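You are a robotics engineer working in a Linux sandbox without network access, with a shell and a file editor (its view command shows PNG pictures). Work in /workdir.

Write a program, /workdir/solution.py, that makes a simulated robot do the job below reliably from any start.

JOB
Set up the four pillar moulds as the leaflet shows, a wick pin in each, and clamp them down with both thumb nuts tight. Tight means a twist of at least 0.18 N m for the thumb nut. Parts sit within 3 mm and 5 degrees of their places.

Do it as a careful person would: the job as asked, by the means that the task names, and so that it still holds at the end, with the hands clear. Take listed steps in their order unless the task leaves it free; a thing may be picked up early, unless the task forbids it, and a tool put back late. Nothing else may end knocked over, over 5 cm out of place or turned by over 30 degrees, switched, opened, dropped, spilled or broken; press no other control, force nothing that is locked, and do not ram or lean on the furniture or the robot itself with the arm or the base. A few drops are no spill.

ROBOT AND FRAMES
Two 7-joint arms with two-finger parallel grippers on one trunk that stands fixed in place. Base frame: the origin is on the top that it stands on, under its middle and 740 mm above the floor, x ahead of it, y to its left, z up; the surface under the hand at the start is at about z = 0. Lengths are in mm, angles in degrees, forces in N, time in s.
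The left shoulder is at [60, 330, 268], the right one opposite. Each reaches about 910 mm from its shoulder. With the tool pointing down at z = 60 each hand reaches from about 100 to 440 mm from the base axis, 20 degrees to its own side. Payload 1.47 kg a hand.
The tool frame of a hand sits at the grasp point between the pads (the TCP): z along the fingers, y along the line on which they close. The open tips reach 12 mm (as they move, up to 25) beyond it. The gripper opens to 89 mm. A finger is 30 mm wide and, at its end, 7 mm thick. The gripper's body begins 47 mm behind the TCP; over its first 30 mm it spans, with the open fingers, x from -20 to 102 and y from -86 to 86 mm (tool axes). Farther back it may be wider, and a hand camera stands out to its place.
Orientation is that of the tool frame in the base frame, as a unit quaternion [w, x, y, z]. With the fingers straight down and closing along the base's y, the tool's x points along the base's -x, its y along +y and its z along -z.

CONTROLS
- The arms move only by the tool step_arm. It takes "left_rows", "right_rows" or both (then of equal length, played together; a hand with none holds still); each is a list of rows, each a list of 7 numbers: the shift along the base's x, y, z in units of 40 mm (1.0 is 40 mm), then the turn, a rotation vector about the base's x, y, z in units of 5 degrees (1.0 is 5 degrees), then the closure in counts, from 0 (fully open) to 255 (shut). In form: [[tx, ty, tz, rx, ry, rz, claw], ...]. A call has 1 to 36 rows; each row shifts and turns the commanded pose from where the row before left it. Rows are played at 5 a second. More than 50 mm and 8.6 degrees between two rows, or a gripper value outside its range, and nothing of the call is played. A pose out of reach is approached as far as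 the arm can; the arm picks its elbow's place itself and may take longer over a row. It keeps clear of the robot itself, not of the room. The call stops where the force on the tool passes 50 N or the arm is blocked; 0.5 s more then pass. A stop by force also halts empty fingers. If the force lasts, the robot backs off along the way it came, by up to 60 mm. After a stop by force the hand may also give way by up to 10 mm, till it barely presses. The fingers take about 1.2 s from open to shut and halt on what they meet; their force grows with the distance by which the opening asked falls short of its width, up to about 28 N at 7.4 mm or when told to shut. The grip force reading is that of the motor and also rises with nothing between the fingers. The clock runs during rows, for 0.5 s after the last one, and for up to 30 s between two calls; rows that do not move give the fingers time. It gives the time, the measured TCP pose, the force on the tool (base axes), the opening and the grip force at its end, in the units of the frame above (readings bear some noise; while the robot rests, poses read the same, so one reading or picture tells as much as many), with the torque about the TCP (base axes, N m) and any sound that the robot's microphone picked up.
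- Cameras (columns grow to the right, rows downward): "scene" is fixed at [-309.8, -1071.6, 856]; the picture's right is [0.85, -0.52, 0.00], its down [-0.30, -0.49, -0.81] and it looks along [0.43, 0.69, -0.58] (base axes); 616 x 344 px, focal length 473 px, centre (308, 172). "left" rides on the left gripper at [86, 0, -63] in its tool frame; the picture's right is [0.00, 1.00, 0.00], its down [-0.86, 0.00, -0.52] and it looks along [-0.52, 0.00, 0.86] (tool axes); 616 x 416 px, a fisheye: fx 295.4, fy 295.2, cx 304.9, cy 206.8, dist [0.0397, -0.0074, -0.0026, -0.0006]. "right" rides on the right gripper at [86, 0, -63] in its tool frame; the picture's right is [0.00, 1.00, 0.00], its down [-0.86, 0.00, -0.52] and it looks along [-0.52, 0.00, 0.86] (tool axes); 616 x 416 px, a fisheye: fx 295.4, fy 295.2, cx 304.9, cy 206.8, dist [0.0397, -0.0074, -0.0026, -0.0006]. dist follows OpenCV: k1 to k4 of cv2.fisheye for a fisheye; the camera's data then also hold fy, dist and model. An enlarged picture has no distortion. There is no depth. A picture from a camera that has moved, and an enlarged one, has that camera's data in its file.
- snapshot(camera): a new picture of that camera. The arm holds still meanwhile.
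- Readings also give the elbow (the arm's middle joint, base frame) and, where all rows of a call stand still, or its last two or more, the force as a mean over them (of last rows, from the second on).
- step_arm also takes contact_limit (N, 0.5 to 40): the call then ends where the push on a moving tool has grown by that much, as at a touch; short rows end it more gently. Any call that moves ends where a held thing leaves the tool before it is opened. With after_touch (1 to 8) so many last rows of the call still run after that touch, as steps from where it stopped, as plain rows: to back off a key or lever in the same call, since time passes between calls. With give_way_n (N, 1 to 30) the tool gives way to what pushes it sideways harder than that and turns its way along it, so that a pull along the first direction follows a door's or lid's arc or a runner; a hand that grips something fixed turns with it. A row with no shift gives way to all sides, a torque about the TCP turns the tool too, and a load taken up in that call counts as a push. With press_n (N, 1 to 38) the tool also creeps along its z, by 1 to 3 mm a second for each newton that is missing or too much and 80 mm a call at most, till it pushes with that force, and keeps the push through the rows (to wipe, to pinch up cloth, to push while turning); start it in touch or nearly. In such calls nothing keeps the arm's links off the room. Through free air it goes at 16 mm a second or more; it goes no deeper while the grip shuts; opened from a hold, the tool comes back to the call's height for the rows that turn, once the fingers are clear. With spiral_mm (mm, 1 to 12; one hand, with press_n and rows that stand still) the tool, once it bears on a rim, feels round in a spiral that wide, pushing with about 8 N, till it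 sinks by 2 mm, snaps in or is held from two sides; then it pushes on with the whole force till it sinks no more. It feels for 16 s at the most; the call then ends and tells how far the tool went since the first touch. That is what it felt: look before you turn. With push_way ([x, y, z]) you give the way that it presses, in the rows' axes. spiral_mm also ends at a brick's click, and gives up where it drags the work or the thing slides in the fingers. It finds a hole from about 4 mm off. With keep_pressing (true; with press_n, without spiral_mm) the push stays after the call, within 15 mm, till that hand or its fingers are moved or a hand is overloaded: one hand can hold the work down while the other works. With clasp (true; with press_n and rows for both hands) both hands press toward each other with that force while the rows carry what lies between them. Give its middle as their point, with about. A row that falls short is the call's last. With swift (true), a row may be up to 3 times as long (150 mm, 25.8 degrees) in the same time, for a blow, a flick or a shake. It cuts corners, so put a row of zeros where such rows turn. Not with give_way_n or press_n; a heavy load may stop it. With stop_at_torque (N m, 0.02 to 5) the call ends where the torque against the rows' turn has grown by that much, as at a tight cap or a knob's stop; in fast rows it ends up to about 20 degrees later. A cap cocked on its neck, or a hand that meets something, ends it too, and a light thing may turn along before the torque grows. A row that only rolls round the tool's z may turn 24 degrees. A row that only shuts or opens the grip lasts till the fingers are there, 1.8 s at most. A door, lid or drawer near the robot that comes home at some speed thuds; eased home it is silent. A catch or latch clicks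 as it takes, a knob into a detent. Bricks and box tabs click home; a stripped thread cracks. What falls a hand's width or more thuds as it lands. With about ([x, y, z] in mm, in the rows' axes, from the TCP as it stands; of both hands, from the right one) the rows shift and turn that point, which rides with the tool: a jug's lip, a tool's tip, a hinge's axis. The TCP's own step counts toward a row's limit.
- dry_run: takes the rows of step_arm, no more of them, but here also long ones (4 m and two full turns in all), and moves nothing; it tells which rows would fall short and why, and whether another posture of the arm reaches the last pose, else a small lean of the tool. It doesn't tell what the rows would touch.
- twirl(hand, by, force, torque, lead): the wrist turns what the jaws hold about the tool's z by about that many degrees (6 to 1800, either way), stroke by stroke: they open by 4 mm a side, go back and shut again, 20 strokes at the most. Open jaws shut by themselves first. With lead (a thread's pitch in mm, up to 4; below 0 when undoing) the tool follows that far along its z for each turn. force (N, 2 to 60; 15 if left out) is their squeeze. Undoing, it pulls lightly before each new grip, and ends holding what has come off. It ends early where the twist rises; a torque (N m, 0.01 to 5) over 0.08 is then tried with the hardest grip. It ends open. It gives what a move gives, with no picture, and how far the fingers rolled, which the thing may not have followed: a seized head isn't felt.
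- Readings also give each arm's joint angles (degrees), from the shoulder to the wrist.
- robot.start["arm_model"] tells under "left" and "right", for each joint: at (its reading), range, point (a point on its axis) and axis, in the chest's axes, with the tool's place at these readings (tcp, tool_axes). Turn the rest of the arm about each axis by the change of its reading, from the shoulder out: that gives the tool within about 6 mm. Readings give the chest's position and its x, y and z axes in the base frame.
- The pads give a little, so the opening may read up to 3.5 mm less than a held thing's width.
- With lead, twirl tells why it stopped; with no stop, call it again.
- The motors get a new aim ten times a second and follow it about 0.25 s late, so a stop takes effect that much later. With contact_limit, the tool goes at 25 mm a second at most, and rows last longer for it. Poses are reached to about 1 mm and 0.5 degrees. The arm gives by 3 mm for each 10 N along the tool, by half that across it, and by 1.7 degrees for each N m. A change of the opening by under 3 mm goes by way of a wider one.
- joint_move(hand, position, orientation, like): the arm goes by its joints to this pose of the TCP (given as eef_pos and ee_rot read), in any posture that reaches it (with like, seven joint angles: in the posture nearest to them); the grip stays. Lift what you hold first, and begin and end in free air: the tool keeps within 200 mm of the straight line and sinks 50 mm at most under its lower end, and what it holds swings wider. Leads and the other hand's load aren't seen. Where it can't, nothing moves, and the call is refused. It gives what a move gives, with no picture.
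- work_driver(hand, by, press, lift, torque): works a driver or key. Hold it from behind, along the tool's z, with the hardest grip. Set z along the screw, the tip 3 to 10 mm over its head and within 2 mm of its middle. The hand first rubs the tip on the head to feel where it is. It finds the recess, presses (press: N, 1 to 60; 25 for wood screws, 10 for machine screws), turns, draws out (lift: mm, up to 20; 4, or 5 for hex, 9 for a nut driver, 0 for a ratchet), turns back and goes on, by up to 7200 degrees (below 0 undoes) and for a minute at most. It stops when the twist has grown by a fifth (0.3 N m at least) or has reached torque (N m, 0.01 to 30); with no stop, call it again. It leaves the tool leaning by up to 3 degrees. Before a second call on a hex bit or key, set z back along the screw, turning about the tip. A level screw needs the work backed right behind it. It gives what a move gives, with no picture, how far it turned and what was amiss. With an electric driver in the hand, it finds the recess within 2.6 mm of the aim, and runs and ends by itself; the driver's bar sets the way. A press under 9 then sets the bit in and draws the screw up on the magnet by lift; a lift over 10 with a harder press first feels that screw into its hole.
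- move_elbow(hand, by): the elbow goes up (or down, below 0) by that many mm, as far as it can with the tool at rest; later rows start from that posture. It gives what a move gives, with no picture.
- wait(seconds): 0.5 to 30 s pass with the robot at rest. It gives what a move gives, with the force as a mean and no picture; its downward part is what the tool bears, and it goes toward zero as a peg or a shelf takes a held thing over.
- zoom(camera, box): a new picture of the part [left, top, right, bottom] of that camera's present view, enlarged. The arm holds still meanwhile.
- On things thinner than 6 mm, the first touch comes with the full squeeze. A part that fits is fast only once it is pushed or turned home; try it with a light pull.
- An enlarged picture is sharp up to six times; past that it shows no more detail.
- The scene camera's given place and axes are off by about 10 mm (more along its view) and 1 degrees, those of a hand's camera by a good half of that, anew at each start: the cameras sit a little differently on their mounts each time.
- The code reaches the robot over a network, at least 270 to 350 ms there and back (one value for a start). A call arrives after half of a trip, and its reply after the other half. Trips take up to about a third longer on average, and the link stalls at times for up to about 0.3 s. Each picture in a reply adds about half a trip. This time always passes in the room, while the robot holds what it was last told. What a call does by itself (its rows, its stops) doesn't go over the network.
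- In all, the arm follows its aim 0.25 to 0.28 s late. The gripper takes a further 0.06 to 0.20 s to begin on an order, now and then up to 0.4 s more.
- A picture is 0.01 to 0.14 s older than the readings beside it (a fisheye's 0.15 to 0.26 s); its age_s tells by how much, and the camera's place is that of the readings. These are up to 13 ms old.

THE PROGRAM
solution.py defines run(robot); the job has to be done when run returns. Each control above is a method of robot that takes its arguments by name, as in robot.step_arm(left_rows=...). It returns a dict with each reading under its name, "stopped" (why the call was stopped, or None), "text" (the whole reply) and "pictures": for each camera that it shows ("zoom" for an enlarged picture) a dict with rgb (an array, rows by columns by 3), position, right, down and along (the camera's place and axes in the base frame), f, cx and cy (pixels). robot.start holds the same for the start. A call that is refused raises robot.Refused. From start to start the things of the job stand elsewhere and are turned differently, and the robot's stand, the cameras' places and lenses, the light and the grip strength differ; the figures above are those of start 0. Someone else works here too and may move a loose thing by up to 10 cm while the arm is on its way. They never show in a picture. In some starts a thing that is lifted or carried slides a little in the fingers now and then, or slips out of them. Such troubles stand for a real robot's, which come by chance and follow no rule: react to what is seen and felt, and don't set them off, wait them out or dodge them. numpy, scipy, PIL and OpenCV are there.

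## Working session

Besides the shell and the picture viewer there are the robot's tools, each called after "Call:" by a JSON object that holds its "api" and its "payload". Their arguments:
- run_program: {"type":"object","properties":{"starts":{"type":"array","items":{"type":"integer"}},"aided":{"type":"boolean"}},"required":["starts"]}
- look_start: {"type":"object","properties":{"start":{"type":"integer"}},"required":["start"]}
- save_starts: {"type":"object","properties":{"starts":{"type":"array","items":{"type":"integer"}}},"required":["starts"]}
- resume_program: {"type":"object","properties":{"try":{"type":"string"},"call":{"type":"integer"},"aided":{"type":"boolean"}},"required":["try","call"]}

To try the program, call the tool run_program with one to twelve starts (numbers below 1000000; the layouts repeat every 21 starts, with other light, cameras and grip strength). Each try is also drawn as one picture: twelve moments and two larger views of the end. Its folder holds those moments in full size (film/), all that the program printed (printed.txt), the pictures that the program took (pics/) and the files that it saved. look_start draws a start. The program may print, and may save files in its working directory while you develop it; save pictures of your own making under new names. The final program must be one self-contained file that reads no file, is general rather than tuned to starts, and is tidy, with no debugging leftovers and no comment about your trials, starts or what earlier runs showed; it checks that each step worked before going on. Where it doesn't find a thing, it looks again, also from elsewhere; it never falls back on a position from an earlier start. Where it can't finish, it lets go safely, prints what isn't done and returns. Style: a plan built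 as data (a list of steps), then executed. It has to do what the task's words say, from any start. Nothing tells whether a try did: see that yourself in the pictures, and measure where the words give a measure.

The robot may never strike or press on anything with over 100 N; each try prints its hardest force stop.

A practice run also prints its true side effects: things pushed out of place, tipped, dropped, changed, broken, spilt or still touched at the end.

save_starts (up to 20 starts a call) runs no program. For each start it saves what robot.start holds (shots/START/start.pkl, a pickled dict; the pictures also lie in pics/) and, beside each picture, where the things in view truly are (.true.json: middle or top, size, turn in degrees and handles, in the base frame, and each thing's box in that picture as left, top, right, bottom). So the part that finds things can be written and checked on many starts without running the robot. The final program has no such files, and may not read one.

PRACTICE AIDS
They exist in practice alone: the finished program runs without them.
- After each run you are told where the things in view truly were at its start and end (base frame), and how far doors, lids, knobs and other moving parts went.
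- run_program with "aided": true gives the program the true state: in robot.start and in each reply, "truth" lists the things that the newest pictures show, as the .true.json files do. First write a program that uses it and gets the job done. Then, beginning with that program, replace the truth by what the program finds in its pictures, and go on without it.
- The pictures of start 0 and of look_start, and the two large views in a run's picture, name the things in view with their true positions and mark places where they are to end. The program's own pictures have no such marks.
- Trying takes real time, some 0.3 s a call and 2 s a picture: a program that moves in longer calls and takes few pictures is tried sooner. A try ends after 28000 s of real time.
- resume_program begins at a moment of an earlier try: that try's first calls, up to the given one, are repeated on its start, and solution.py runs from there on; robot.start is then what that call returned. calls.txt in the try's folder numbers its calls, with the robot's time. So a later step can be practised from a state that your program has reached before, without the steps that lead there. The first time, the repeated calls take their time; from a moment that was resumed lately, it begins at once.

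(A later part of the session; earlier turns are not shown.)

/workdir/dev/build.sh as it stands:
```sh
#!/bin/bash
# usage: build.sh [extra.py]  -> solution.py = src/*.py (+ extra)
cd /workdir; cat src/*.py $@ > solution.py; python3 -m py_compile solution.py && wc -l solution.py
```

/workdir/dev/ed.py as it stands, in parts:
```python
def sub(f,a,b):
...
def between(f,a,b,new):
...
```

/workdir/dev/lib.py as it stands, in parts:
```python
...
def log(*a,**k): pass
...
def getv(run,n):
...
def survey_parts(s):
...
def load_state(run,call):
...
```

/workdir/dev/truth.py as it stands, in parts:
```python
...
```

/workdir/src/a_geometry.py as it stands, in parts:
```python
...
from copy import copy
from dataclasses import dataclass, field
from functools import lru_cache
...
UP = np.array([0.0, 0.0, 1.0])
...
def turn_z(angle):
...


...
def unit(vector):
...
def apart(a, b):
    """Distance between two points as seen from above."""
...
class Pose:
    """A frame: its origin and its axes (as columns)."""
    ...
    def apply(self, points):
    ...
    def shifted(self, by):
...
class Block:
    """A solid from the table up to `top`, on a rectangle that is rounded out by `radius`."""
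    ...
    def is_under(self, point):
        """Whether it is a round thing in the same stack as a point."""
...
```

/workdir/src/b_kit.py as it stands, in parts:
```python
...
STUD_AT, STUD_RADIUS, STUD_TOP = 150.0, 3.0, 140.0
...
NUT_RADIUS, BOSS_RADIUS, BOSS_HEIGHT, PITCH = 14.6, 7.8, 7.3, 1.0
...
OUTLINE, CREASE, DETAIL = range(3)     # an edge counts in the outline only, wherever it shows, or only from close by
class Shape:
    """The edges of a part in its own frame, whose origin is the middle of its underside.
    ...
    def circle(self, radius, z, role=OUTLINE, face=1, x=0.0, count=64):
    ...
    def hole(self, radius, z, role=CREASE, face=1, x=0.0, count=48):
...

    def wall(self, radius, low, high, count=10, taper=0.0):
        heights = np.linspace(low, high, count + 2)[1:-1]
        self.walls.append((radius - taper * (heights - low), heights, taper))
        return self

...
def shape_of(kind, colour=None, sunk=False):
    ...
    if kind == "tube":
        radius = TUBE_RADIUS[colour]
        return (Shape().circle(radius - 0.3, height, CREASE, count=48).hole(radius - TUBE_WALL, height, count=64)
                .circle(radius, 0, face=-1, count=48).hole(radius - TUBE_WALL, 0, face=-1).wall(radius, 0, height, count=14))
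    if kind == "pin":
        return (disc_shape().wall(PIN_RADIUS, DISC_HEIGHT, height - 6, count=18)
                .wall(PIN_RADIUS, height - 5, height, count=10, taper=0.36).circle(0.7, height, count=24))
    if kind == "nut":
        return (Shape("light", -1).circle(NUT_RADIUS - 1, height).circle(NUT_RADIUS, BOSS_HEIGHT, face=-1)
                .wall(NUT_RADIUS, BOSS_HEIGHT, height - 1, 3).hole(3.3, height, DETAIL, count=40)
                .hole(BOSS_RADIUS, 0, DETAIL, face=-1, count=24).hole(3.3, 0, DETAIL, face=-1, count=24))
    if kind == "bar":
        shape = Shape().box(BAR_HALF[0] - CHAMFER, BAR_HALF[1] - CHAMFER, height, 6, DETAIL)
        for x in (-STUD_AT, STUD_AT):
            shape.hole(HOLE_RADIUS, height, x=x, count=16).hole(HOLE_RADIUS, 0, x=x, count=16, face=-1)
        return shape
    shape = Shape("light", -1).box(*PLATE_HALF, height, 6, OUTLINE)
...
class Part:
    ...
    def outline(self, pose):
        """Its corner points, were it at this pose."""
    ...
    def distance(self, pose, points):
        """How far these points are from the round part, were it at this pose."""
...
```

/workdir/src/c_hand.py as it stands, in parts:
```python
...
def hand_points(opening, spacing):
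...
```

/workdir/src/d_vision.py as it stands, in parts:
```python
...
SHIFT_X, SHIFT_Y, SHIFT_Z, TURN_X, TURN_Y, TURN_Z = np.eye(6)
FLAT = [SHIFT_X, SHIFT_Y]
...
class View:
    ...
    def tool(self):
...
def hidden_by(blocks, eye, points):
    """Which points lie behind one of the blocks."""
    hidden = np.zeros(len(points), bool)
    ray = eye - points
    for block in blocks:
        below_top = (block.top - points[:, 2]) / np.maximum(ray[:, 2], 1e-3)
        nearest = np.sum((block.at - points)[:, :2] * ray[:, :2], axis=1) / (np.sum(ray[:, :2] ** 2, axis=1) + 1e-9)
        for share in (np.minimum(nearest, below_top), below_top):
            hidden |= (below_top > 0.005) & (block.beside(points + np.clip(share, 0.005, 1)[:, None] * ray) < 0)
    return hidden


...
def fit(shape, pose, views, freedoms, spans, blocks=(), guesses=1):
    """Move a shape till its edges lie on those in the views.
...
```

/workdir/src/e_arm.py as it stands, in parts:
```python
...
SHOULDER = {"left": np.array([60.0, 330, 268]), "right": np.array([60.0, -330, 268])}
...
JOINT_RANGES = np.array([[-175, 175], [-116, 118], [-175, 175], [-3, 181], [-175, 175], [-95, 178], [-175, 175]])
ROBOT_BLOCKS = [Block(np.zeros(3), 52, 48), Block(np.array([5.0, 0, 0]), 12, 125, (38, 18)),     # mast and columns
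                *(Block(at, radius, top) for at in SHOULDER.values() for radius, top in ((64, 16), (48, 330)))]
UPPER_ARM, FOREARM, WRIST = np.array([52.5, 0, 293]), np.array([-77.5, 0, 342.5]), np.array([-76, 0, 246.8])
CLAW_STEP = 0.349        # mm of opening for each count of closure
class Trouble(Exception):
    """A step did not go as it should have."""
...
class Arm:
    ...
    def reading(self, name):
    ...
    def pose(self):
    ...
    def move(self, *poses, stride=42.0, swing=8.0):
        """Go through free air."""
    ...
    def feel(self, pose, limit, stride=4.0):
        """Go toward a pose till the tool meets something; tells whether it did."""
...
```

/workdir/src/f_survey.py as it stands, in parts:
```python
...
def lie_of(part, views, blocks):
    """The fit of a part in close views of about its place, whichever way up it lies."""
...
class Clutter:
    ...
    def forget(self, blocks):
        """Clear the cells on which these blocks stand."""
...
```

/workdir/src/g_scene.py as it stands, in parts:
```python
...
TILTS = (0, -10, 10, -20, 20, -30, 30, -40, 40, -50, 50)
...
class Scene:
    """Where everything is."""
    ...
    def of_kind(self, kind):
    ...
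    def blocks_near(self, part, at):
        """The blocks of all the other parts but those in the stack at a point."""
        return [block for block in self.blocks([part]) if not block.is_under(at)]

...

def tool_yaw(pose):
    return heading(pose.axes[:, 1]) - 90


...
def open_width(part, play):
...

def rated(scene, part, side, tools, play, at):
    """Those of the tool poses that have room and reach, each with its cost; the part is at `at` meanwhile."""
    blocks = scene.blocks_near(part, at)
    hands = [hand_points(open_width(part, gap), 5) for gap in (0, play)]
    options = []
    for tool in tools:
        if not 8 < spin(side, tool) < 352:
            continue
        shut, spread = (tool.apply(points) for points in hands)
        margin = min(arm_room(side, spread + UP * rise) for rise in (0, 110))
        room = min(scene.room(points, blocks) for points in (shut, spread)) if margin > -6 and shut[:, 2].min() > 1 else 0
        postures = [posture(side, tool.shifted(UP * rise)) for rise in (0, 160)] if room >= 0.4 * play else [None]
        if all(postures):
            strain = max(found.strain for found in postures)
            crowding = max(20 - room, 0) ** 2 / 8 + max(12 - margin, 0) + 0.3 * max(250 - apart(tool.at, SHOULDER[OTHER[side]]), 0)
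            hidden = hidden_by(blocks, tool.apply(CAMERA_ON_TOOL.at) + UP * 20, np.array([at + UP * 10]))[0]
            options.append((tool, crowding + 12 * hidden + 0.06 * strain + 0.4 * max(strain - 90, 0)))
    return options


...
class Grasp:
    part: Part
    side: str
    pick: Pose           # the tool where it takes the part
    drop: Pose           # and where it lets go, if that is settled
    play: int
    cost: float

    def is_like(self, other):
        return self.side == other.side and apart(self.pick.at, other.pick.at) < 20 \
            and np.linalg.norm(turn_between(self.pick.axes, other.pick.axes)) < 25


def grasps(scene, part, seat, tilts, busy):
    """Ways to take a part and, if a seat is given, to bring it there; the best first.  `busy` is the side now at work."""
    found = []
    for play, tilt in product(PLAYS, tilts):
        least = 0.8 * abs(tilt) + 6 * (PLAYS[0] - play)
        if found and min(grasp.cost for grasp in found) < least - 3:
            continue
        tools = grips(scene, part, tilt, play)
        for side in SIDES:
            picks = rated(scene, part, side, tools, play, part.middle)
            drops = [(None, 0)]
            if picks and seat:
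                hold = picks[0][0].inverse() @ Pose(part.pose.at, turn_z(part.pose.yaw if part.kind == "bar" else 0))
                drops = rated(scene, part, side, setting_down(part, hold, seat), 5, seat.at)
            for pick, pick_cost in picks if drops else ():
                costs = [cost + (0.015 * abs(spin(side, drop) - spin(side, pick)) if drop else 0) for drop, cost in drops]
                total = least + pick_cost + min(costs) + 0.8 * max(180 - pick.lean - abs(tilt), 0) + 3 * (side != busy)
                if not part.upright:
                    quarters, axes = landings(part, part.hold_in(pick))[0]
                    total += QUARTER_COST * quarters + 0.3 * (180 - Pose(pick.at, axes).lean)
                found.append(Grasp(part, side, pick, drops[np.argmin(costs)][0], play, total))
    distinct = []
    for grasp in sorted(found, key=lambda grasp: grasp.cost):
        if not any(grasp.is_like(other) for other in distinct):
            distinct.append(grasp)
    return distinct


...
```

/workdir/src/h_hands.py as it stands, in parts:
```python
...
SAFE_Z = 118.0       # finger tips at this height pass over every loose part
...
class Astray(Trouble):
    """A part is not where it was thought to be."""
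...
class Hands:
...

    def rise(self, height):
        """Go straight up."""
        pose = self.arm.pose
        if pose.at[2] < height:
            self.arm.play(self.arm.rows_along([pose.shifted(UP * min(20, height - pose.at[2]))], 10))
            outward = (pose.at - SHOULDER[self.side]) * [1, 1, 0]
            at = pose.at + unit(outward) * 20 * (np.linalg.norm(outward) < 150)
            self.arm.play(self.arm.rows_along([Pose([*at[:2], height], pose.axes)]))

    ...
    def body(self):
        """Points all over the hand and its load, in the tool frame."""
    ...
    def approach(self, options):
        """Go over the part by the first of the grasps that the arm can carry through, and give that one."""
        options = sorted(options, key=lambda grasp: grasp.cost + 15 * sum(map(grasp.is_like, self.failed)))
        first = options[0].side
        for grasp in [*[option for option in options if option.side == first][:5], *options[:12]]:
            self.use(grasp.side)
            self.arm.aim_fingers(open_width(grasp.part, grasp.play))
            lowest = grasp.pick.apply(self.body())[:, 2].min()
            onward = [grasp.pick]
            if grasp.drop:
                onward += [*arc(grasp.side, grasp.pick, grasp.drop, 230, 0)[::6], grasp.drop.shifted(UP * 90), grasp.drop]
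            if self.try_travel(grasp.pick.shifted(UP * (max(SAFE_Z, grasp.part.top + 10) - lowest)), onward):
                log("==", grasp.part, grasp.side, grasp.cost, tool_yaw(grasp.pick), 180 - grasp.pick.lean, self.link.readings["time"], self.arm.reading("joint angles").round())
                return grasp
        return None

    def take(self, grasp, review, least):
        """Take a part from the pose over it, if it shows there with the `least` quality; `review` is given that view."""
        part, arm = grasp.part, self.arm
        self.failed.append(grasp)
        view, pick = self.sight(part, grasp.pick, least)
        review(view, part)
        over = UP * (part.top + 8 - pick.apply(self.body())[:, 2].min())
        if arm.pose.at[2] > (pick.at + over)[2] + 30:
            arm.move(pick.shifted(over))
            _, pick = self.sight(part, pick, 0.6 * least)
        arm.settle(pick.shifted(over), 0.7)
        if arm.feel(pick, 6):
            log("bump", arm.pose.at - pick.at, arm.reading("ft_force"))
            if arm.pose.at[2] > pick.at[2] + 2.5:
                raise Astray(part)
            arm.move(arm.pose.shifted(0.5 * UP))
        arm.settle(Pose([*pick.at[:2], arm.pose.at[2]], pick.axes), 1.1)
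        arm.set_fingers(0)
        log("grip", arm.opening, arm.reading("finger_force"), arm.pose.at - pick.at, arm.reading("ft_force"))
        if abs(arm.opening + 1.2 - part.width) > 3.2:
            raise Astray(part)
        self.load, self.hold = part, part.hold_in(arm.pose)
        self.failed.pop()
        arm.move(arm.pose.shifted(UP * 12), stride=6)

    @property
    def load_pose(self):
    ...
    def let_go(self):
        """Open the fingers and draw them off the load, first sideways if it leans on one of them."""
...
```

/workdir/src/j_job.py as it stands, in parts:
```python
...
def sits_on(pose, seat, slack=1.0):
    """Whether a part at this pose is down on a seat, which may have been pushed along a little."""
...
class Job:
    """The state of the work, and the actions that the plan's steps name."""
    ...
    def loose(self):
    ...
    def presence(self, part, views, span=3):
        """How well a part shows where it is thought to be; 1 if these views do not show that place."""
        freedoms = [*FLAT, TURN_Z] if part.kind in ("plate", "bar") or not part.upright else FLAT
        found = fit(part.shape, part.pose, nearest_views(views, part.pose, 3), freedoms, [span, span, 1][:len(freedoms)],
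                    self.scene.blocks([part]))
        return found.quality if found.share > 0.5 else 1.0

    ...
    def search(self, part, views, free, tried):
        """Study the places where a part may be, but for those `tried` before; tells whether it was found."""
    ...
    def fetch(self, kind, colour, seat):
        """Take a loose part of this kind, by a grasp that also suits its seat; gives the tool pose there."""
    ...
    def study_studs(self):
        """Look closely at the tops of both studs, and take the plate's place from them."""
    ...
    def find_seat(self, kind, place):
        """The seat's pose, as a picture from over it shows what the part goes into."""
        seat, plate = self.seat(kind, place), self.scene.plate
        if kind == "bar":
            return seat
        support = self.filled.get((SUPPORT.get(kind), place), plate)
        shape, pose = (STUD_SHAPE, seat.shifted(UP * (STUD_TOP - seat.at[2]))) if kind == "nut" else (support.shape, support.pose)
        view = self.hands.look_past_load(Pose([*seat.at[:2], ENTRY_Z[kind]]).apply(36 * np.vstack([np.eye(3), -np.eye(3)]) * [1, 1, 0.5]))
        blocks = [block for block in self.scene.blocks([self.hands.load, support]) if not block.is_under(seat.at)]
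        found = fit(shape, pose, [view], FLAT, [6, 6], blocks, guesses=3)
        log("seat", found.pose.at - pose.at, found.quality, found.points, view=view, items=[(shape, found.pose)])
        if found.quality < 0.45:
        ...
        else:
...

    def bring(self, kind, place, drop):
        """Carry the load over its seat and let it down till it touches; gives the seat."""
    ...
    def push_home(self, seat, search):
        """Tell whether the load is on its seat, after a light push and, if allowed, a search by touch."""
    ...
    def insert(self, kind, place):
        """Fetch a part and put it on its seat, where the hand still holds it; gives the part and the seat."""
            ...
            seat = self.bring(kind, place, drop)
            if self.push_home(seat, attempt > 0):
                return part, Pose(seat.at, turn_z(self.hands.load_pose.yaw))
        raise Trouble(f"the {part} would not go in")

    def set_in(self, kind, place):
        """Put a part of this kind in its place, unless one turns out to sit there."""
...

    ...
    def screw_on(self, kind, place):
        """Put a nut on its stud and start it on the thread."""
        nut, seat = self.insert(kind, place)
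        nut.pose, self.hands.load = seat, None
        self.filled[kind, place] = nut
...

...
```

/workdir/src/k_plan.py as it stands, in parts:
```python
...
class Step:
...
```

```bash
cd /workdir; cat > /tmp/a.py <<'E'
import sys; sys.path.insert(0,'dev')
exec(open('dev/lib.py').read())
import re
def nut_shape(r,c,h=16.8):
    s=Shape("light",-1).circle(r-c,h).circle(r,h-c)
    n=64; s.samples[:n,3]=s.samples[n:,2]=unit(s.samples[:n,3]+UP)
    return s.circle(r,BOSS_HEIGHT,face=-1).wall(r,BOSS_HEIGHT,h-1,3).hole(3.3,h,DETAIL,count=40).hole(BOSS_RADIUS,0,DETAIL,face=-1,count=24).hole(3.3,0,DETAIL,face=-1,count=24)
shapes={'old':shape_of('nut'),'14.6/1':nut_shape(14.6,1),'14.6/.7':nut_shape(14.6,.7),'14.4/.8':nut_shape(14.4,.8),'14.8/1':nut_shape(14.8,1)}
v,P=getv('026_start91',126)
for k,s in shapes.items():
    f=fit(s,Pose([79.6,-10.8,0]),[v],FLAT,[3,3]); print(k,f.pose.at,f.quality)
G=[];H=[];See=[]
for run in sorted(glob.glob('runs/026_*')):
    run=run[5:]; L=open(f'runs/{run}/log.txt').read().split('\n'); step=''
    for i,l in enumerate(L):
        if l.startswith('STEP'): step=l
        n=re.search(r'\[(\d+)\]$',l)
        if l.startswith('gauge') and L[i+1].startswith('gauge') and (i==0 or not L[i-1].startswith('gauge')) and 'tighten' in step and L[i-1].startswith('twirl'): G.append((run,int(n[1])))
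        if l.startswith('see nut'): See.append((run,int(n[1])))
for k,s in shapes.items():
    R=[]
    for run,n in G[::2]:
        (a,P),(b,_)=getv(run,n),getv(run,n+1)
        f=fit(s,P[0],[a,b],[*FLAT,SHIFT_Z],[3,3,3],guesses=2); R.append((f.pose.at[2],f.quality,apart(f.pose.at,P[0].at)))
    R=np.array(R); Q=[]
    for run,n in See[::2]:
        a,P=getv(run,n); f=fit(s,P[0],[a],FLAT,[3,3]); Q.append((f.quality,apart(f.pose.at,P[0].at)))
    print(k,len(R),R.mean(0),R.std(0),R.min(0),np.median(Q,0))
E
python3 /tmp/a.py
```

```text
old [ 79.61 -11.06   0.  ] 0.6196385849439786
14.6/1 [ 79.63 -11.08   0.  ] 0.8557662514697268
14.6/.7 [ 79.63 -11.07   0.  ] 0.8103713522859982
14.4/.8 [ 79.63 -11.07   0.  ] 0.8202811482074476
14.8/1 [ 79.62 -11.07   0.  ] 0.719809740372608
old 15 [129.68   0.74   0.02] [0.56 0.08 0.04] [129.01   0.57   0.  ] [0.89 0.02]
14.6/1 15 [129.65   0.78   0.13] [0.57 0.1  0.29] [129.     0.59   0.02] [0.97 0.27]
14.6/.7 15 [129.57   0.78   0.08] [0.56 0.09 0.07] [128.96   0.59   0.03] [0.94 0.38]
14.4/.8 15 [129.65   0.74   0.11] [0.55 0.09 0.1 ] [128.99   0.56   0.02] [0.99 0.36]
14.8/1 15 [129.6    0.8    0.11] [0.55 0.08 0.09] [129.     0.63   0.03] [0.89 0.28]
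```

```bash
cd /workdir; sed -n 100,154p src/a_geometry.py; cat dev/ed.py dev/chk.py; for r in runs/026_start{84,87,93}; do n=$(grep "STEP set in the bar" $r/log.txt | tail -1 | sed 's/.*call \([0-9]*\).*/\1/'); m=$(grep "STEP screw on" $r/log.txt | head -1 | sed 's/.*call \([0-9]*\).*/\1/'); awk -v n=$m '$1>n-24 && $1<n' $r/joints.txt | awk -F'|' '{printf "%s;", $5}'; echo; done
```

```text
def outside(*gaps):
    """Distance from a box, given the signed distances from its faces; below zero inside."""
    gaps = np.stack(np.broadcast_arrays(*gaps))
    return np.linalg.norm(np.maximum(gaps, 0), axis=0) + np.minimum(gaps.max(axis=0), 0)


@dataclass
class Block:
    """A solid from the table up to `top`, on a rectangle that is rounded out by `radius`."""
    at: np.ndarray
    radius: float
    top: float
    half: tuple = (0, 0)
    yaw: float = 0.0

    def beside(self, points):
        local = np.abs((points[..., :2] - self.at[:2]) @ turn_z(self.yaw)[:2, :2]) - self.half
        return outside(local[..., 0], local[..., 1]) - self.radius

    def distance(self, points):
        return outside(self.beside(points), points[..., 2] - self.top)

    def is_under(self, point):
        """Whether it is a round thing in the same stack as a point."""
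        return apart(self.at, point) < 5 and max(self.half) < 10


def cheapest_path(costs, first, last):
    """The cells (rows and columns) of the cheapest way across a map of costs."""
    index = np.arange(costs.size).reshape(costs.shape)
    steps = [(index[:, :-1], index[:, 1:], 1), (index[:-1], index[1:], 1),
             (index[:-1, :-1], index[1:, 1:], np.sqrt(2)), (index[:-1, 1:], index[1:, :-1], np.sqrt(2))]
    starts, ends, lengths = np.hstack([[a.ravel(), b.ravel(), np.full(a.size, length)] for a, b, length in steps])
    starts, ends = starts.astype(int), ends.astype(int)
    graph = coo_matrix((lengths * (costs.flat[starts] + costs.flat[ends]), (starts, ends)), (costs.size,) * 2)
    _, onward = dijkstra(graph, directed=False, indices=index[last], return_predecessors=True)
    path = [index[first]]
    while path[-1] != index[last]:
        path.append(onward[path[-1]])
    return np.unravel_index(path, costs.shape)


def surface(hulls, spacing):
    """Points all over the convex hulls of these sets of corners."""
    points = []
    for corners in hulls:
        for a, b, c in corners[ConvexHull(corners).simplices]:
            count = int(np.linalg.norm([a - b, b - c, c - a], axis=1).max() / spacing * 1.5) + 1
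            u, v = np.triu_indices(count + 1)
            points.append(a + np.outer(u / count, b - a) + np.outer(1 - v / count, c - a))
    points = np.concatenate(points)
    return points[np.unique(np.rint(points / spacing), axis=0, return_index=True)[1]]


def sub(f,a,b):
    f='/workdir/src/'+f; s=open(f).read(); assert s.count(a)==1,(f,a,s.count(a)); open(f,'w').write(s.replace(a,b))
def between(f,a,b,new):
    f='/workdir/src/'+f; s=open(f).read(); i=s.index(a); j=s.index(b,i+1) if b else len(s); open(f,'w').write(s[:i]+new+s[j:])
import ast,builtins,symtable
src=open('/workdir/solution.py').read()
st=symtable.symtable(src,'s','exec'); G={s.get_name() for s in st.get_symbols() if s.is_assigned() or s.is_imported() or s.is_namespace()}|set(dir(builtins))
def walk(t):
    for s in t.get_symbols():
        if s.is_global() and s.is_referenced() and s.get_name() not in G and t.get_name()!='top': print('undefined',t.get_name(),s.get_name())
    for c in t.get_children(): walk(c)
walk(st)
T=ast.parse(src); defs={n.name for n in ast.walk(T) if isinstance(n,(ast.FunctionDef,ast.ClassDef))}|{t.id for n in T.body if isinstance(n,ast.Assign) for x in n.targets for t in ast.walk(x) if isinstance(t,ast.Name)}
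used={n.id for n in ast.walk(T) if isinstance(n,ast.Name) and isinstance(n.ctx,ast.Load)}|{n.attr for n in ast.walk(T) if isinstance(n,ast.Attribute)}
print('unused:',sorted(d for d in defs-used if not d.startswith('__')))
 -1 0 1 ; 0 -0 0 ; 0 1 1 ; 0 1 -1 ; 0 0 -0 ; 1 0 -1 ; -0 -1 -1 ; -0 0 -2 ; -1 0 -2 ; 0 1 -1 ; -1 1 -1 ; 0 -0 -2 ; 0 1 -2 ; 1 0 -2 ; 1 -1 -0 ; 1 1 -1 ; 1 -1 0 ;
 -0 0 1 ; -0 1 -0 ; 1 0 -0 ; 0 -0 0 ; -0 1 1 ; 1 0 -2 ; -1 0 -2 ; -0 -0 -2 ; -0 -1 -3 ; 0 -0 -3 ; -0 -1 -1 ; 0 -0 -2 ; 0 0 -1 ; -0 0 -2 ; -4 2 6 ; 0 0 -2 ; -0 0 -0 ; 1 0 1 ; -0 -0 0 ;
 0 1 1 ; 1 -0 -0 ; -0 -1 -1 ; -0 0 -0 ; -0 1 0 ; 0 -0 0 ; 1 -0 0 ; 0 -0 -2 ; -0 0 -2 ; 0 -0 -3 ; 1 1 -2 ; 0 -0 -2 ; -0 1 -2 ; 0 0 -2 ; -0 0 -3 ; 0 0 -2 ; 0 0 1 ; 0 0 0 ; 1 -1 -0 ;
```

```bash
cd /workdir; cat > /tmp/e.py <<'E'
exec(open('dev/ed.py').read())
sub('a_geometry.py','from dataclasses import dataclass, field','from dataclasses import dataclass, field, replace')
sub('a_geometry.py','''    """A solid from the table up to `top`, on a rectangle that is rounded out by `radius`."""''','''    """A solid up to the level `top`, on a rectangle that is rounded out by `radius`."""''')
sub('a_geometry.py','''    yaw: float = 0.0

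    def beside''','''    yaw: float = 0.0
    bottom: float = -100.0

    def beside''')
sub('a_geometry.py','''points[..., 2] - self.top)''','''np.maximum(points[..., 2] - self.top, self.bottom - points[..., 2]))''')
between('d_vision.py','''        below_top = (block.top''','''    return hidden''','''        low, high = ((level - points[:, 2]) / np.maximum(ray[:, 2], 1e-3) for level in (block.bottom, block.top))
        nearest = np.sum((block.at - points)[:, :2] * ray[:, :2], axis=1) / (np.sum(ray[:, :2] ** 2, axis=1) + 1e-9)
        for share in (np.clip(nearest, low, high), high):
            hidden |= (high > 0.005) & (block.beside(points + np.clip(share, 0.005, 1)[:, None] * ray) < 0)
''')
between('e_arm.py','ROBOT_BLOCKS =','UPPER_ARM,','''BRACKET = Block(np.array([-38.0, 0, 0]), 5, 109, (108, 23), bottom=88)       # on the mast; it juts out over the table
ROBOT_BLOCKS = [Block(np.zeros(3), 52, 48), Block(np.zeros(3), 8, 88, (28, 28)), BRACKET,       # the mast
                Block(np.array([-22.0, 0, 0]), 17, 220, (18, 0)),
                *(Block(at, radius, top) for at in SHOULDER.values() for radius, top in ((64, 16), (48, 330)))]     # the columns
''')
sub('b_kit.py','''    def wall(self''','''    def chamfer(self, radius, z, size, count=64):
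        self.circle(radius - size, z, count=count).circle(radius, z - size, count=count)
        upper, lower = self.samples[-2 * count:-count], self.samples[-count:]
        upper[:, 3] = lower[:, 2] = unit(upper[:, 3] + UP)
        return self

    def wall(self''')
sub('b_kit.py','.circle(NUT_RADIUS - 1, height)','.chamfer(NUT_RADIUS, height, 1)')
sub('g_scene.py','''        """The blocks of all the other parts but those in the stack at a point."""
        return [block for block in self.blocks([part]) if not block.is_under(at)]''','''        """The blocks of the robot and of all the other parts but those in the stack at a point."""
        return [block for block in self.blocks([part]) if not block.is_under(at)] + ROBOT_BLOCKS''')
sub('g_scene.py','''def tool_yaw(pose):''','''def way_out(tool, points):
    """The least level shift along the pads after which these points can go straight up past the mast's bracket."""
    low, along = points[points[:, 2] < BRACKET.top], unit(np.cross(UP, tool.axes[:, 1]))
    shifts = (along * distance for distance in sorted(range(-60, 61, 5), key=abs))
    return next((shift for shift in shifts if np.all(BRACKET.beside(low + shift) > 5)), 0 * along)


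def tool_yaw(pose):''')
sub('g_scene.py','''def rated(scene, part, side, tools, play, at):
    """Those of the tool poses that have room and reach, each with its cost; the part is at `at` meanwhile."""
    blocks = scene.blocks_near(part, at)
''','''def rated(scene, part, side, tools, play, at, from_above=True):
    """Those of the tool poses that have room and reach, each with its cost; the part is at `at` meanwhile."""
    blocks = scene.blocks_near(part, at) + [replace(BRACKET, bottom=0)] * from_above
''')
sub('g_scene.py','from_above=True):','upward=True):')
sub('g_scene.py','* from_above\n','* upward\n')
sub('g_scene.py','''"""Those of the tool poses that have room and reach, each with its cost; the part is at `at` meanwhile."""''','''"""Those of the tool poses that have reach and room, also `upward`, with their costs; the part is at `at` meanwhile."""''')
sub('g_scene.py','''    drop: Pose           # and where it lets go, if that is settled
''','''    drop: Pose           # and where it lets go, if that is settled
    aside: np.ndarray    # how far from the pick it has to come down
''')
sub('g_scene.py','picks = rated(scene, part, side, tools, play, part.middle)','picks = rated(scene, part, side, tools, play, part.middle, upward=False)')
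sub('g_scene.py','''                costs = [cost + (0.015''','''                points = np.vstack([pick.apply(hand_points(open_width(part, play), 5)), part.outline(part.pose)])
                aside = way_out(pick, points)
                if BRACKET.beside(points[points[:, 2] < BRACKET.top] + aside).min() < 5 \\
                        or aside.any() and not rated(scene, part, side, [pick.shifted(aside)], play, part.middle):
                    continue
                costs = [cost + (0.015''')
sub('g_scene.py','''+ 3 * (side != busy)
''','''+ 3 * (side != busy)
                total += 0.3 * np.linalg.norm(aside)
''')
sub('g_scene.py','drops[np.argmin(costs)][0], play, total','drops[np.argmin(costs)][0], aside, play, total')
sub('h_hands.py','''    def rise(self, height):
        """Go straight up."""
        pose = self.arm.pose
''','''    def step_out(self):
        """Draw the hand and its load out from under the mast's bracket, if they are there."""
        pose = self.arm.pose
        aside = way_out(pose, pose.apply(self.body()))
        if aside.any():
            self.arm.move(pose.shifted(2 * UP), pose.shifted(2 * UP + aside), stride=8)

    def lift(self, by):
        """Lift the load a little, and tell whether it came; one that is caught on something is set back."""
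        start = self.arm.pose
        self.arm.move(start.shifted(UP * by), stride=by / 2)
        caught = self.arm.reading("ft_force")[2] < -6
        log("lift", self.arm.pose.at - start.at, self.arm.reading("ft_force"), quiet=not caught)
        if caught:
            self.arm.move(start, stride=3)
        return not caught

    def rise(self, height):
        """Go straight up."""
        self.step_out()
        pose = self.arm.pose
''')
sub('h_hands.py','''            onward = [grasp.pick]
''','''            onward = [grasp.pick.shifted(grasp.aside), grasp.pick][not grasp.aside.any():]
''')
sub('h_hands.py','grasp.pick.shifted(UP * (max(SAFE_Z','grasp.pick.shifted(grasp.aside + UP * (max(SAFE_Z')
sub('h_hands.py','log("==", grasp.part, grasp.side, grasp.cost,','log("==", grasp.part, grasp.side, grasp.cost, np.linalg.norm(grasp.aside),')
sub('h_hands.py','over = UP * (part.top + 8','over = grasp.aside + UP * (part.top + 8')
sub('h_hands.py','''        if arm.feel(pick, 6):
''','''        if grasp.aside.any() and arm.feel(pick.shifted(grasp.aside + UP), 6) or arm.feel(pick, 6):
''')
sub('h_hands.py','if arm.pose.at[2] > pick.at[2] + 2.5:','if arm.pose.at[2] > pick.at[2] + 2.5 or apart(arm.pose.at, pick.at) > 4:')
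sub('h_hands.py','''        self.failed.pop()
        arm.move(arm.pose.shifted(UP * 12), stride=6)
''','''        self.step_out()
        if not self.lift(12):
            self.let_go()
            raise Astray(part, "is caught on something")
        self.failed.pop()
''')
sub('j_job.py','''                    self.scene.blocks([part]))
''','''                    self.scene.blocks([part]) + ROBOT_BLOCKS)
''')
sub('j_job.py','''            if self.push_home(seat, attempt > 0):
''','''            if self.push_home(seat, attempt > 0) or not self.hands.lift(8):
''')
between('j_job.py','''    def set_in(self''','''        if kind == "bar":
            self.study_studs()''','''    def adopt(self, kind, place, slack):
        """Tell whether a loose part turns out to sit in this place, and count it as set in if so."""
        for part in self.loose():
            if part.kind == kind and part.colour in (None, place) and sits_on(part.pose, self.seat(kind, place), slack):
                self.filled[kind, place] = part
        return (kind, place) in self.filled

    def set_in(self, kind, place):
        """Put a part of this kind in its place."""
        if self.adopt(kind, place, 1):
            return
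''')
sub('j_job.py','''        nut, seat = self.insert(kind, place)
''','''        if self.adopt(kind, place, 3):
            return
        nut, seat = self.insert(kind, place)
''')
E
python3 /tmp/e.py; dev/build.sh dev/dbg.py; python3 dev/chk.py
cat > /tmp/a.py <<'E'
import sys; sys.path.insert(0,'dev')
exec(open('dev/lib.py').read())
sc,S=load_state('026_start91',651)
nut=[p for p in sc.of_kind('nut') if p.pose.at[2]<50][0]
for n in (121,126,127,128):
    v,P=getv('026_start91',n)
    f=fit(nut.shape,nut.pose,[v],FLAT,[5,5],ROBOT_BLOCKS); print('  ',f.pose.at,round(f.quality,2),round(f.share,2))
V=[getv('026_start91',n)[0] for n in (126,127,128)]
f=lie_of(nut,V,ROBOT_BLOCKS); print(f.pose.at,f.quality,f.share)
t=time.time()
for g in grasps(sc,nut,None,TILTS,'left')[:8]: print(g.side,round(g.cost,1),g.aside,tool_yaw(g.pick),180-g.pick.lean,g.pick.axes[:,2],g.play)
print(time.time()-t)
E
python3 /tmp/a.py
```

```text
2506 solution.py
unused: ['run']
   [ 79.35 -10.35   0.  ] 0.0 0.0
   [ 79.63 -11.08   0.  ] 0.86 1.0
   [ 79.91 -10.63   0.  ] 0.84 0.78
   [81.68 -9.93  0.  ] 0.72 0.24
[ 79.11 -10.18  -0.43] 0.7945912288796726 1.0
left 51.7 [24.62 -4.34  0.  ] -190.0 30.0 [-0.49  0.09 -0.87] 7
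left 53.7 [19.7  -3.47 -0.  ] -10.0 50.0 [-0.75  0.13 -0.64] 7
right 56.5 [24.62 -4.34  0.  ] -190.0 30.0 [-0.49  0.09 -0.87] 7
right 57.8 [19.7  -3.47 -0.  ] -10.0 50.0 [-0.75  0.13 -0.64] 7
left 83.1 [29.54  5.21 -0.  ] 10.0 30.0 [-0.49 -0.09 -0.87] 7
right 85.0 [29.54  5.21 -0.  ] 10.0 30.0 [-0.49 -0.09 -0.87] 7
left 114.1 [ 25.98 -15.    -0.  ] -30.00000000000003 30.0 [-0.43  0.25 -0.87] 3
right 120.5 [ 25.98 -15.    -0.  ] -30.00000000000003 30.0 [-0.43  0.25 -0.87] 3
8.277120590209961
```

```bash
cd /workdir; cat > /tmp/e.py <<'E'
exec(open('dev/ed.py').read())
sub('g_scene.py','''> 5)), 0 * along)''','''> 5)), None)''')
sub('g_scene.py','''"""The least level shift along the pads after which these points can go straight up past the mast's bracket."""''','''"""The least level shift along the pads after which these points can go up past the mast's bracket, or None."""''')
between('g_scene.py','''                points = np.vstack([pick.apply(hand''','''                    continue
                costs''','''                aside = way_out(pick, np.vstack([pick.apply(hand_points(open_width(part, play), 5)), part.outline(part.pose)]))
                if aside is None or aside.any() and not rated(scene, part, side, [pick.shifted(aside)], play, part.middle):
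''')
sub('h_hands.py','''        if aside.any():
            self.arm.move(pose.shifted(2''','''        if aside is not None and aside.any():
            self.arm.move(pose.shifted(2''')
E
python3 /tmp/e.py; cat > /tmp/a.py <<'E'
import sys; sys.path.insert(0,'dev')
exec(open('dev/lib.py').read())
from multiprocessing import Pool
def scene_of(s):
    sc=Scene(); sc.parts,sc.leaflet=survey_parts(s); sc.clutter.counts[:,1]=2; sc.clutter.counts[0,1,0,0]=0; sc.clutter.forget([]); sc.clutter.distances[:]=99; return sc
def one(s):
    sc=scene_of(s); out=[]
    for p in sc.parts:
        if np.hypot(*p.pose.at[:2])<190 and p.kind!='plate':
            g=grasps(sc,p,None,TILTS,'left'); out.append((s,str(p),p.pose.at[:2].round(),[(round(x.cost),round(180-x.pick.lean),round(np.linalg.norm(x.aside))) for x in g[:2]]))
    return out
def two(a):
    kind,col,x,y=a; sc=scene_of(15); sc.parts=[sc.plate]; p=Part(kind,col,Pose([x,y,0])); sc.parts.append(p)
    if min(b.distance(p.outline(p.pose)).min() for b in ROBOT_BLOCKS)<0: return a,'-'
    g=grasps(sc,p,None,TILTS,'left'); return a,(f'{g[0].cost:.0f}/{np.linalg.norm(g[0].aside):.0f}' if g else 'NONE')
with Pool(8) as P:
    for o in P.map(one,range(21)):
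        for l in o: print(*l)
    A=[(k,c,x,y) for k,c in (('nut',None),('pin',None),('foot','red'),('cap','blue'),('tube','red')) for x,y in ((72,0),(85,0),(100,0),(72,35),(60,60),(30,80),(0,85),(-30,85))]
    R=P.map(two,A)
    for i in range(0,len(R),8): print(R[i][0][:2],[r[1] for r in R[i:i+8]])
E
nproc; time python3 /tmp/a.py
```

```text
2
0 yellow foot [81. 74.] [(11, 10, 0), (12, 10, 0)]
0 green foot [  39. -122.] [(12, 10, 0), (12, 10, 0)]
0 yellow cap [110. -14.] [(28, 20, 0), (34, 20, 0)]
1 nut [173.  -1.] [(0, 0, 0), (0, 0, 0)]
2 red cap [134. 113.] [(1, 0, 0), (1, 0, 0)]
2 yellow cap [133. -65.] [(0, 0, 0), (0, 0, 0)]
5 red cap [ 63. -92.] [(13, 10, 0), (13, 0, 0)]
5 green cap [167.  65.] [(0, 0, 0), (0, 0, 0)]
6 yellow cap [118.   3.] [(17, 20, 0), (19, 20, 0)]
7 blue tube [174. -37.] [(0, 0, 0), (0, 0, 0)]
7 nut [ 81. -12.] [(129, 50, 55)]
9 red cap [ 101. -133.] [(12, 10, 0), (13, 10, 0)]
9 blue cap [128.  -9.] [(9, 10, 0), (12, 10, 0)]
10 red foot [143.  64.] [(0, 0, 0), (0, 0, 0)]
10 red cap [  85. -170.] [(20, 20, 0), (21, 20, 0)]
11 yellow foot [104. 108.] [(1, 0, 0), (1, 0, 0)]
12 blue foot [ 86. 168.] [(16, 20, 0), (17, 20, 0)]
13 yellow cap [164.  83.] [(0, 0, 0), (0, 0, 0)]
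13 nut [ 61. -68.] [(19, 20, 0), (23, 10, 0)]
14 blue cap [148. -92.] [(0, 0, 0), (0, 0, 0)]
14 blue tube [124.  96.] [(0, 0, 0), (0, 0, 0)]
16 green foot [139.  51.] [(0, 0, 0), (0, 0, 0)]
17 yellow cap [169. -67.] [(0, 0, 0), (0, 0, 0)]
18 blue tube [ 94. 124.] [(2, 0, 0), (2, 0, 0)]
20 green foot [141. 123.] [(2, 0, 0), (2, 0, 0)]
('nut', None) ['82/30', '38/20', '22/0', '53/15', '31/10', '15/0', '15/0', '11/0']
('pin', None) ['-', '98/15', '13/0', 'NONE', '6/0', '2/0', '5/0', '10/0']
('foot', 'red') ['-', '35/25', '25/10', '-', '25/5', '15/0', '14/0', '12/0']
('cap', 'blue') ['77/30', '35/15', '27/0', '54/25', '32/10', '16/0', '15/0', '12/0']
('tube', 'red') ['-', '-', '14/5', '-', '6/0', '1/0', '4/0', '10/0']
real	1m40.835s
user	3m6.922s
sys	0m3.199s
```

```bash
cd /workdir; cat > dev/x_nut.py <<'E'
import os
_S=int(os.getcwd().split('start')[-1]) if 'start' in os.getcwd() else 0
_rng=np.random.default_rng(_S)
_fs=Job.find_seat
_off=[None]
def _find(self,kind,place):
    s=_fs(self,kind,place)
    return s.shifted(_off[0]) if kind=='nut' and _off[0] is not None else s
Job.find_seat=_find
def _insert(self,kind,place):
    drop=self.fetch(kind,place,self.seat(kind,place)); part=self.hands.load
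    for attempt in range(12):
        r=_rng.uniform(1.0,2.0); a=_rng.uniform(0,360)
        _off[0]=turn_z(a)@[r,0,0] if kind=='nut' and attempt<9 else None
        log('offset',r,a)
        seat=self.bring(kind,place,drop)
        ok=self.push_home(seat,attempt>8)
        if kind!='nut' and ok: return part,Pose(seat.at,turn_z(self.hands.load_pose.yaw))
        if ok and attempt>=9: return part,Pose(seat.at,turn_z(self.hands.load_pose.yaw))
        came=self.hands.lift(8)
        log('RESULT',ok,came,self.hands.arm.reading('ft_force'),self.hands.link.readings.get('heard'))
        if not came: return part,Pose(seat.at,turn_z(self.hands.load_pose.yaw))
    raise Trouble('no')
Job.insert=_insert
def make_plan():
    pre=[Step(Job.set_in,'foot','blue'),Step(Job.set_in,'tube','blue')] if _S%21==7 else []
    return pre+[Step(action,"nut",stud) for stud in (-STUD_AT,STUD_AT) for action in (Job.screw_on,Job.run_down)]
E
dev/build.sh dev/dbg.py dev/x_nut.py; python3 dev/chk.py
```

```text
2531 solution.py
unused: ['run']
```

Call:
{"api": "run_program", "payload": {"starts": [91,106,13,22]}}

```text
start 91: the program ran to its end; ended at 1022 s after 486 calls; force stops 0; side effects: none; picture: runs/028_start91/film.png
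truly, at the start (base frame, mm): mould base plate middle [368.0, 119.0, 70.0], turned -88.0 degrees; red mould foot middle [202.0, 80.0, 10.0], turned -48.0 degrees; wick pin middle [420.0, -157.0, 50.0], turned -78.0 degrees; widest mould tube middle [507.0, 343.0, 45.0], turned 57.0 degrees; red centring cap middle [357.0, -309.0, 7.0], turned -47.0 degrees; yellow mould foot middle [235.0, 215.0, 10.0], turned 154.0 degrees; wick pin middle [462.0, -221.0, 50.0], turned -78.0 degrees; wide mould tube middle [237.0, 320.0, 45.0], turned -6.0 degrees; yellow centring cap middle [638.0, -212.0, 7.0], turned -45.0 degrees; green mould foot middle [630.0, 360.0, 10.0], turned 2.0 degrees; wick pin middle [470.0, -150.0, 50.0], turned -54.0 degrees; slim mould tube middle [384.0, 366.0, 45.0], turned -119.0 degrees; green centring cap middle [262.0, -192.0, 7.0], turned -101.0 degrees; blue mould foot middle [310.0, 459.0, 10.0], turned -98.0 degrees; wick pin middle [443.0, -260.0, 50.0], turned -88.0 degrees; slimmest mould tube middle [173.0, -36.0, 45.0], turned -114.0 degrees
truly, at the end (base frame, mm): mould base plate middle [355.0, 127.0, 70.0], turned -86.0 degrees; red mould foot middle [202.0, 80.0, 10.0], turned -48.0 degrees; wick pin middle [420.0, -157.0, 50.0], turned -78.0 degrees; red centring cap middle [357.0, -309.0, 7.0], turned -47.0 degrees; yellow mould foot middle [235.0, 215.0, 10.0], turned 154.0 degrees; wick pin middle [462.0, -221.0, 50.0], turned -78.0 degrees; wide mould tube middle [237.0, 320.0, 45.0], turned -6.0 degrees; yellow centring cap middle [638.0, -212.0, 7.0], turned -45.0 degrees; green mould foot middle [630.0, 360.0, 10.0], turned 2.0 degrees; wick pin middle [470.0, -150.0, 50.0], turned -54.0 degrees; green centring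 cap middle [262.0, -192.0, 7.0], turned -101.0 degrees; blue mould foot middle [362.0, 24.0, 20.0], turned -175.0 degrees; wick pin middle [443.0, -260.0, 50.0], turned -88.0 degrees; slimmest mould tube middle [361.0, 24.0, 65.0], turned -90.0 degrees; blue centring cap middle [342.0, -146.0, 7.0], turned 142.0 degrees; clamp bar middle [475.0, 66.0, 21.0], turned -91.0 degrees
The moulds are set up and clamped.

start 106: the program ran to its end; ended at 1007 s after 473 calls; force stops 0; side effects: none; picture: runs/028_start106/film.png
truly, at the start (base frame, mm): mould base plate middle [394.0, 106.0, 70.0], turned -96.0 degrees; red mould foot middle [454.0, 351.0, 10.0], turned 176.0 degrees; wick pin middle [389.0, -92.0, 50.0], turned -90.0 degrees; widest mould tube middle [526.0, 352.0, 45.0], turned -85.0 degrees; red centring cap middle [292.0, -189.0, 7.0], turned -53.0 degrees; yellow mould foot middle [213.0, 351.0, 10.0], turned -87.0 degrees; wick pin middle [424.0, -184.0, 50.0], turned -59.0 degrees; wide mould tube middle [426.0, 457.0, 45.0], turned -36.0 degrees; yellow centring cap middle [276.0, 113.0, 7.0], turned -71.0 degrees; green mould foot middle [366.0, 348.0, 10.0], turned -36.0 degrees; wick pin middle [503.0, -122.0, 50.0], turned -119.0 degrees; slim mould tube middle [70.0, 227.0, 45.0], turned 177.0 degrees; green centring cap middle [262.0, 16.0, 7.0], turned -146.0 degrees; blue mould foot middle [351.0, 453.0, 10.0], turned -27.0 degrees; wick pin middle [511.0, -178.0, 50.0], turned -61.0 degrees; slimmest mould tube middle [236.0, 184.0, 45.0], turned 78.0 degrees
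truly, at the end (base frame, mm): mould base plate middle [402.0, 120.0, 70.0], turned -90.0 degrees; red mould foot middle [454.0, 351.0, 10.0], turned 176.0 degrees; wick pin middle [389.0, -92.0, 50.0], turned -90.0 degrees; widest mould tube middle [526.0, 352.0, 45.0], turned -85.0 degrees; red centring cap middle [292.0, -189.0, 7.0], turned -53.0 degrees; yellow mould foot middle [213.0, 351.0, 10.0], turned -87.0 degrees; wick pin middle [424.0, -184.0, 50.0], turned -59.0 degrees; wide mould tube middle [426.0, 457.0, 45.0], turned -36.0 degrees; yellow centring cap middle [276.0, 113.0, 7.0], turned -71.0 degrees; green mould foot middle [366.0, 348.0, 10.0], turned -36.0 degrees; wick pin middle [503.0, -122.0, 50.0], turned -119.0 degrees; slim mould tube middle [70.0, 227.0, 45.0], turned 177.0 degrees; green centring cap middle [262.0, 16.0, 7.0], turned -146.0 degrees; blue mould foot middle [351.0, 453.0, 10.0], turned -27.0 degrees; wick pin middle [511.0, -178.0, 50.0], turned -61.0 degrees; slimmest mould tube middle [236.0, 184.0, 45.0], turned 78.0 degrees
screw on the nut at the red end: the plate is not where it was
screw on the nut at the blue end: the nut is not where it was
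The moulds are set up and clamped.

start 13: the program ran to its end; ended at 2151 s after 1186 calls; force stops 0; side effects: none; picture: runs/028_start13/film.png
truly, at the start (base frame, mm): mould base plate middle [327.0, 131.0, 70.0], turned 85.0 degrees; red mould foot middle [283.0, 544.0, 10.0], turned -147.0 degrees; wick pin middle [339.0, -99.0, 50.0], turned -60.0 degrees; widest mould tube middle [314.0, 364.0, 45.0], turned -51.0 degrees; red centring cap middle [291.0, -271.0, 7.0], turned 48.0 degrees; yellow mould foot middle [597.0, 423.0, 10.0], turned 18.0 degrees; wick pin middle [272.0, -94.0, 50.0], turned -63.0 degrees; wide mould tube middle [573.0, 510.0, 45.0], turned 123.0 degrees; yellow centring cap middle [165.0, 85.0, 7.0], turned -158.0 degrees; green mould foot middle [191.0, 168.0, 10.0], turned -117.0 degrees; wick pin middle [349.0, -152.0, 50.0], turned -100.0 degrees; slim mould tube middle [405.0, 440.0, 45.0], turned -110.0 degrees; green centring cap middle [454.0, -149.0, 7.0], turned 96.0 degrees; blue mould foot middle [203.0, 363.0, 10.0], turned -39.0 degrees; wick pin middle [434.0, -63.0, 50.0], turned -99.0 degrees; slimmest mould tube middle [243.0, 437.0, 45.0], turned 11.0 degrees
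truly, at the end (base frame, mm): mould base plate middle [323.0, 133.0, 70.0], turned 83.0 degrees; red mould foot middle [283.0, 544.0, 10.0], turned -147.0 degrees; wick pin middle [339.0, -99.0, 50.0], turned -60.0 degrees; widest mould tube middle [314.0, 364.0, 45.0], turned -51.0 degrees; red centring cap middle [291.0, -271.0, 7.0], turned 48.0 degrees; yellow mould foot middle [597.0, 423.0, 10.0], turned 18.0 degrees; wick pin middle [272.0, -94.0, 50.0], turned -63.0 degrees; wide mould tube middle [573.0, 510.0, 45.0], turned 123.0 degrees; yellow centring cap middle [165.0, 85.0, 7.0], turned -158.0 degrees; green mould foot middle [191.0, 168.0, 10.0], turned -117.0 degrees; wick pin middle [349.0, -152.0, 50.0], turned -100.0 degrees; slim mould tube middle [405.0, 440.0, 45.0], turned -110.0 degrees; green centring cap middle [454.0, -149.0, 7.0], turned 96.0 degrees; blue mould foot middle [203.0, 363.0, 10.0], turned -39.0 degrees; wick pin middle [434.0, -63.0, 50.0], turned -99.0 degrees; slimmest mould tube middle [243.0, 437.0, 45.0], turned 11.0 degrees
screw on the nut at the blue end: no grasp brings the nut to its place
screw on the nut at the blue end: no grasp brings the nut to its place
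screw on the nut at the blue end: no grasp brings the nut to its place
screw on the nut at the blue end: no grasp brings the nut to its place
screw on the nut at the blue end: no grasp brings the nut to its place
screw on the nut at the blue end: no grasp brings the nut to its place
Stopped: could not screw on the nut at the blue end.
Not done: screw on the nut at the blue end; run down the nut at the blue end.

start 22: the program ran to its end; ended at 875 s after 363 calls; force stops 0; side effects: none; picture: runs/028_start22/film.png
truly, at the start (base frame, mm): mould base plate middle [394.0, 106.0, 70.0], turned -96.0 degrees; red mould foot middle [454.0, 351.0, 10.0], turned 176.0 degrees; wick pin middle [389.0, -92.0, 50.0], turned -90.0 degrees; widest mould tube middle [526.0, 352.0, 45.0], turned -85.0 degrees; red centring cap middle [292.0, -189.0, 7.0], turned -53.0 degrees; yellow mould foot middle [213.0, 351.0, 10.0], turned -87.0 degrees; wick pin middle [424.0, -184.0, 50.0], turned -59.0 degrees; wide mould tube middle [426.0, 457.0, 45.0], turned -36.0 degrees; yellow centring cap middle [276.0, 113.0, 7.0], turned -71.0 degrees; green mould foot middle [366.0, 348.0, 10.0], turned -36.0 degrees; wick pin middle [503.0, -122.0, 50.0], turned -119.0 degrees; slim mould tube middle [70.0, 227.0, 45.0], turned 177.0 degrees; green centring cap middle [262.0, 16.0, 7.0], turned -146.0 degrees; blue mould foot middle [351.0, 453.0, 10.0], turned -27.0 degrees; wick pin middle [511.0, -178.0, 50.0], turned -61.0 degrees; slimmest mould tube middle [236.0, 184.0, 45.0], turned 78.0 degrees
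truly, at the end (base frame, mm): mould base plate middle [390.0, 109.0, 70.0], turned -98.0 degrees; red mould foot middle [454.0, 351.0, 10.0], turned 176.0 degrees; widest mould tube middle [526.0, 352.0, 45.0], turned -85.0 degrees; red centring cap middle [292.0, -189.0, 7.0], turned -53.0 degrees; yellow mould foot middle [213.0, 351.0, 10.0], turned -87.0 degrees; wick pin middle [424.0, -184.0, 50.0], turned -59.0 degrees; wide mould tube middle [426.0, 457.0, 45.0], turned -36.0 degrees; yellow centring cap middle [276.0, 113.0, 7.0], turned -71.0 degrees; green mould foot middle [366.0, 348.0, 10.0], turned -36.0 degrees; wick pin middle [503.0, -122.0, 50.0], turned -119.0 degrees; slim mould tube middle [70.0, 227.0, 45.0], turned 177.0 degrees; green centring cap middle [262.0, 16.0, 7.0], turned -146.0 degrees; blue mould foot middle [351.0, 453.0, 10.0], turned -27.0 degrees; wick pin middle [511.0, -178.0, 50.0], turned -61.0 degrees; slimmest mould tube middle [236.0, 184.0, 45.0], turned 78.0 degrees; blue centring cap middle [448.0, -246.0, 7.0], turned -35.0 degrees
screw on the nut at the red end: the left arm did not get through (stopped in row 17 (left hand): the held thing left the tool; the commanded pose is now the measured one)
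The moulds are set up and clamped.
```

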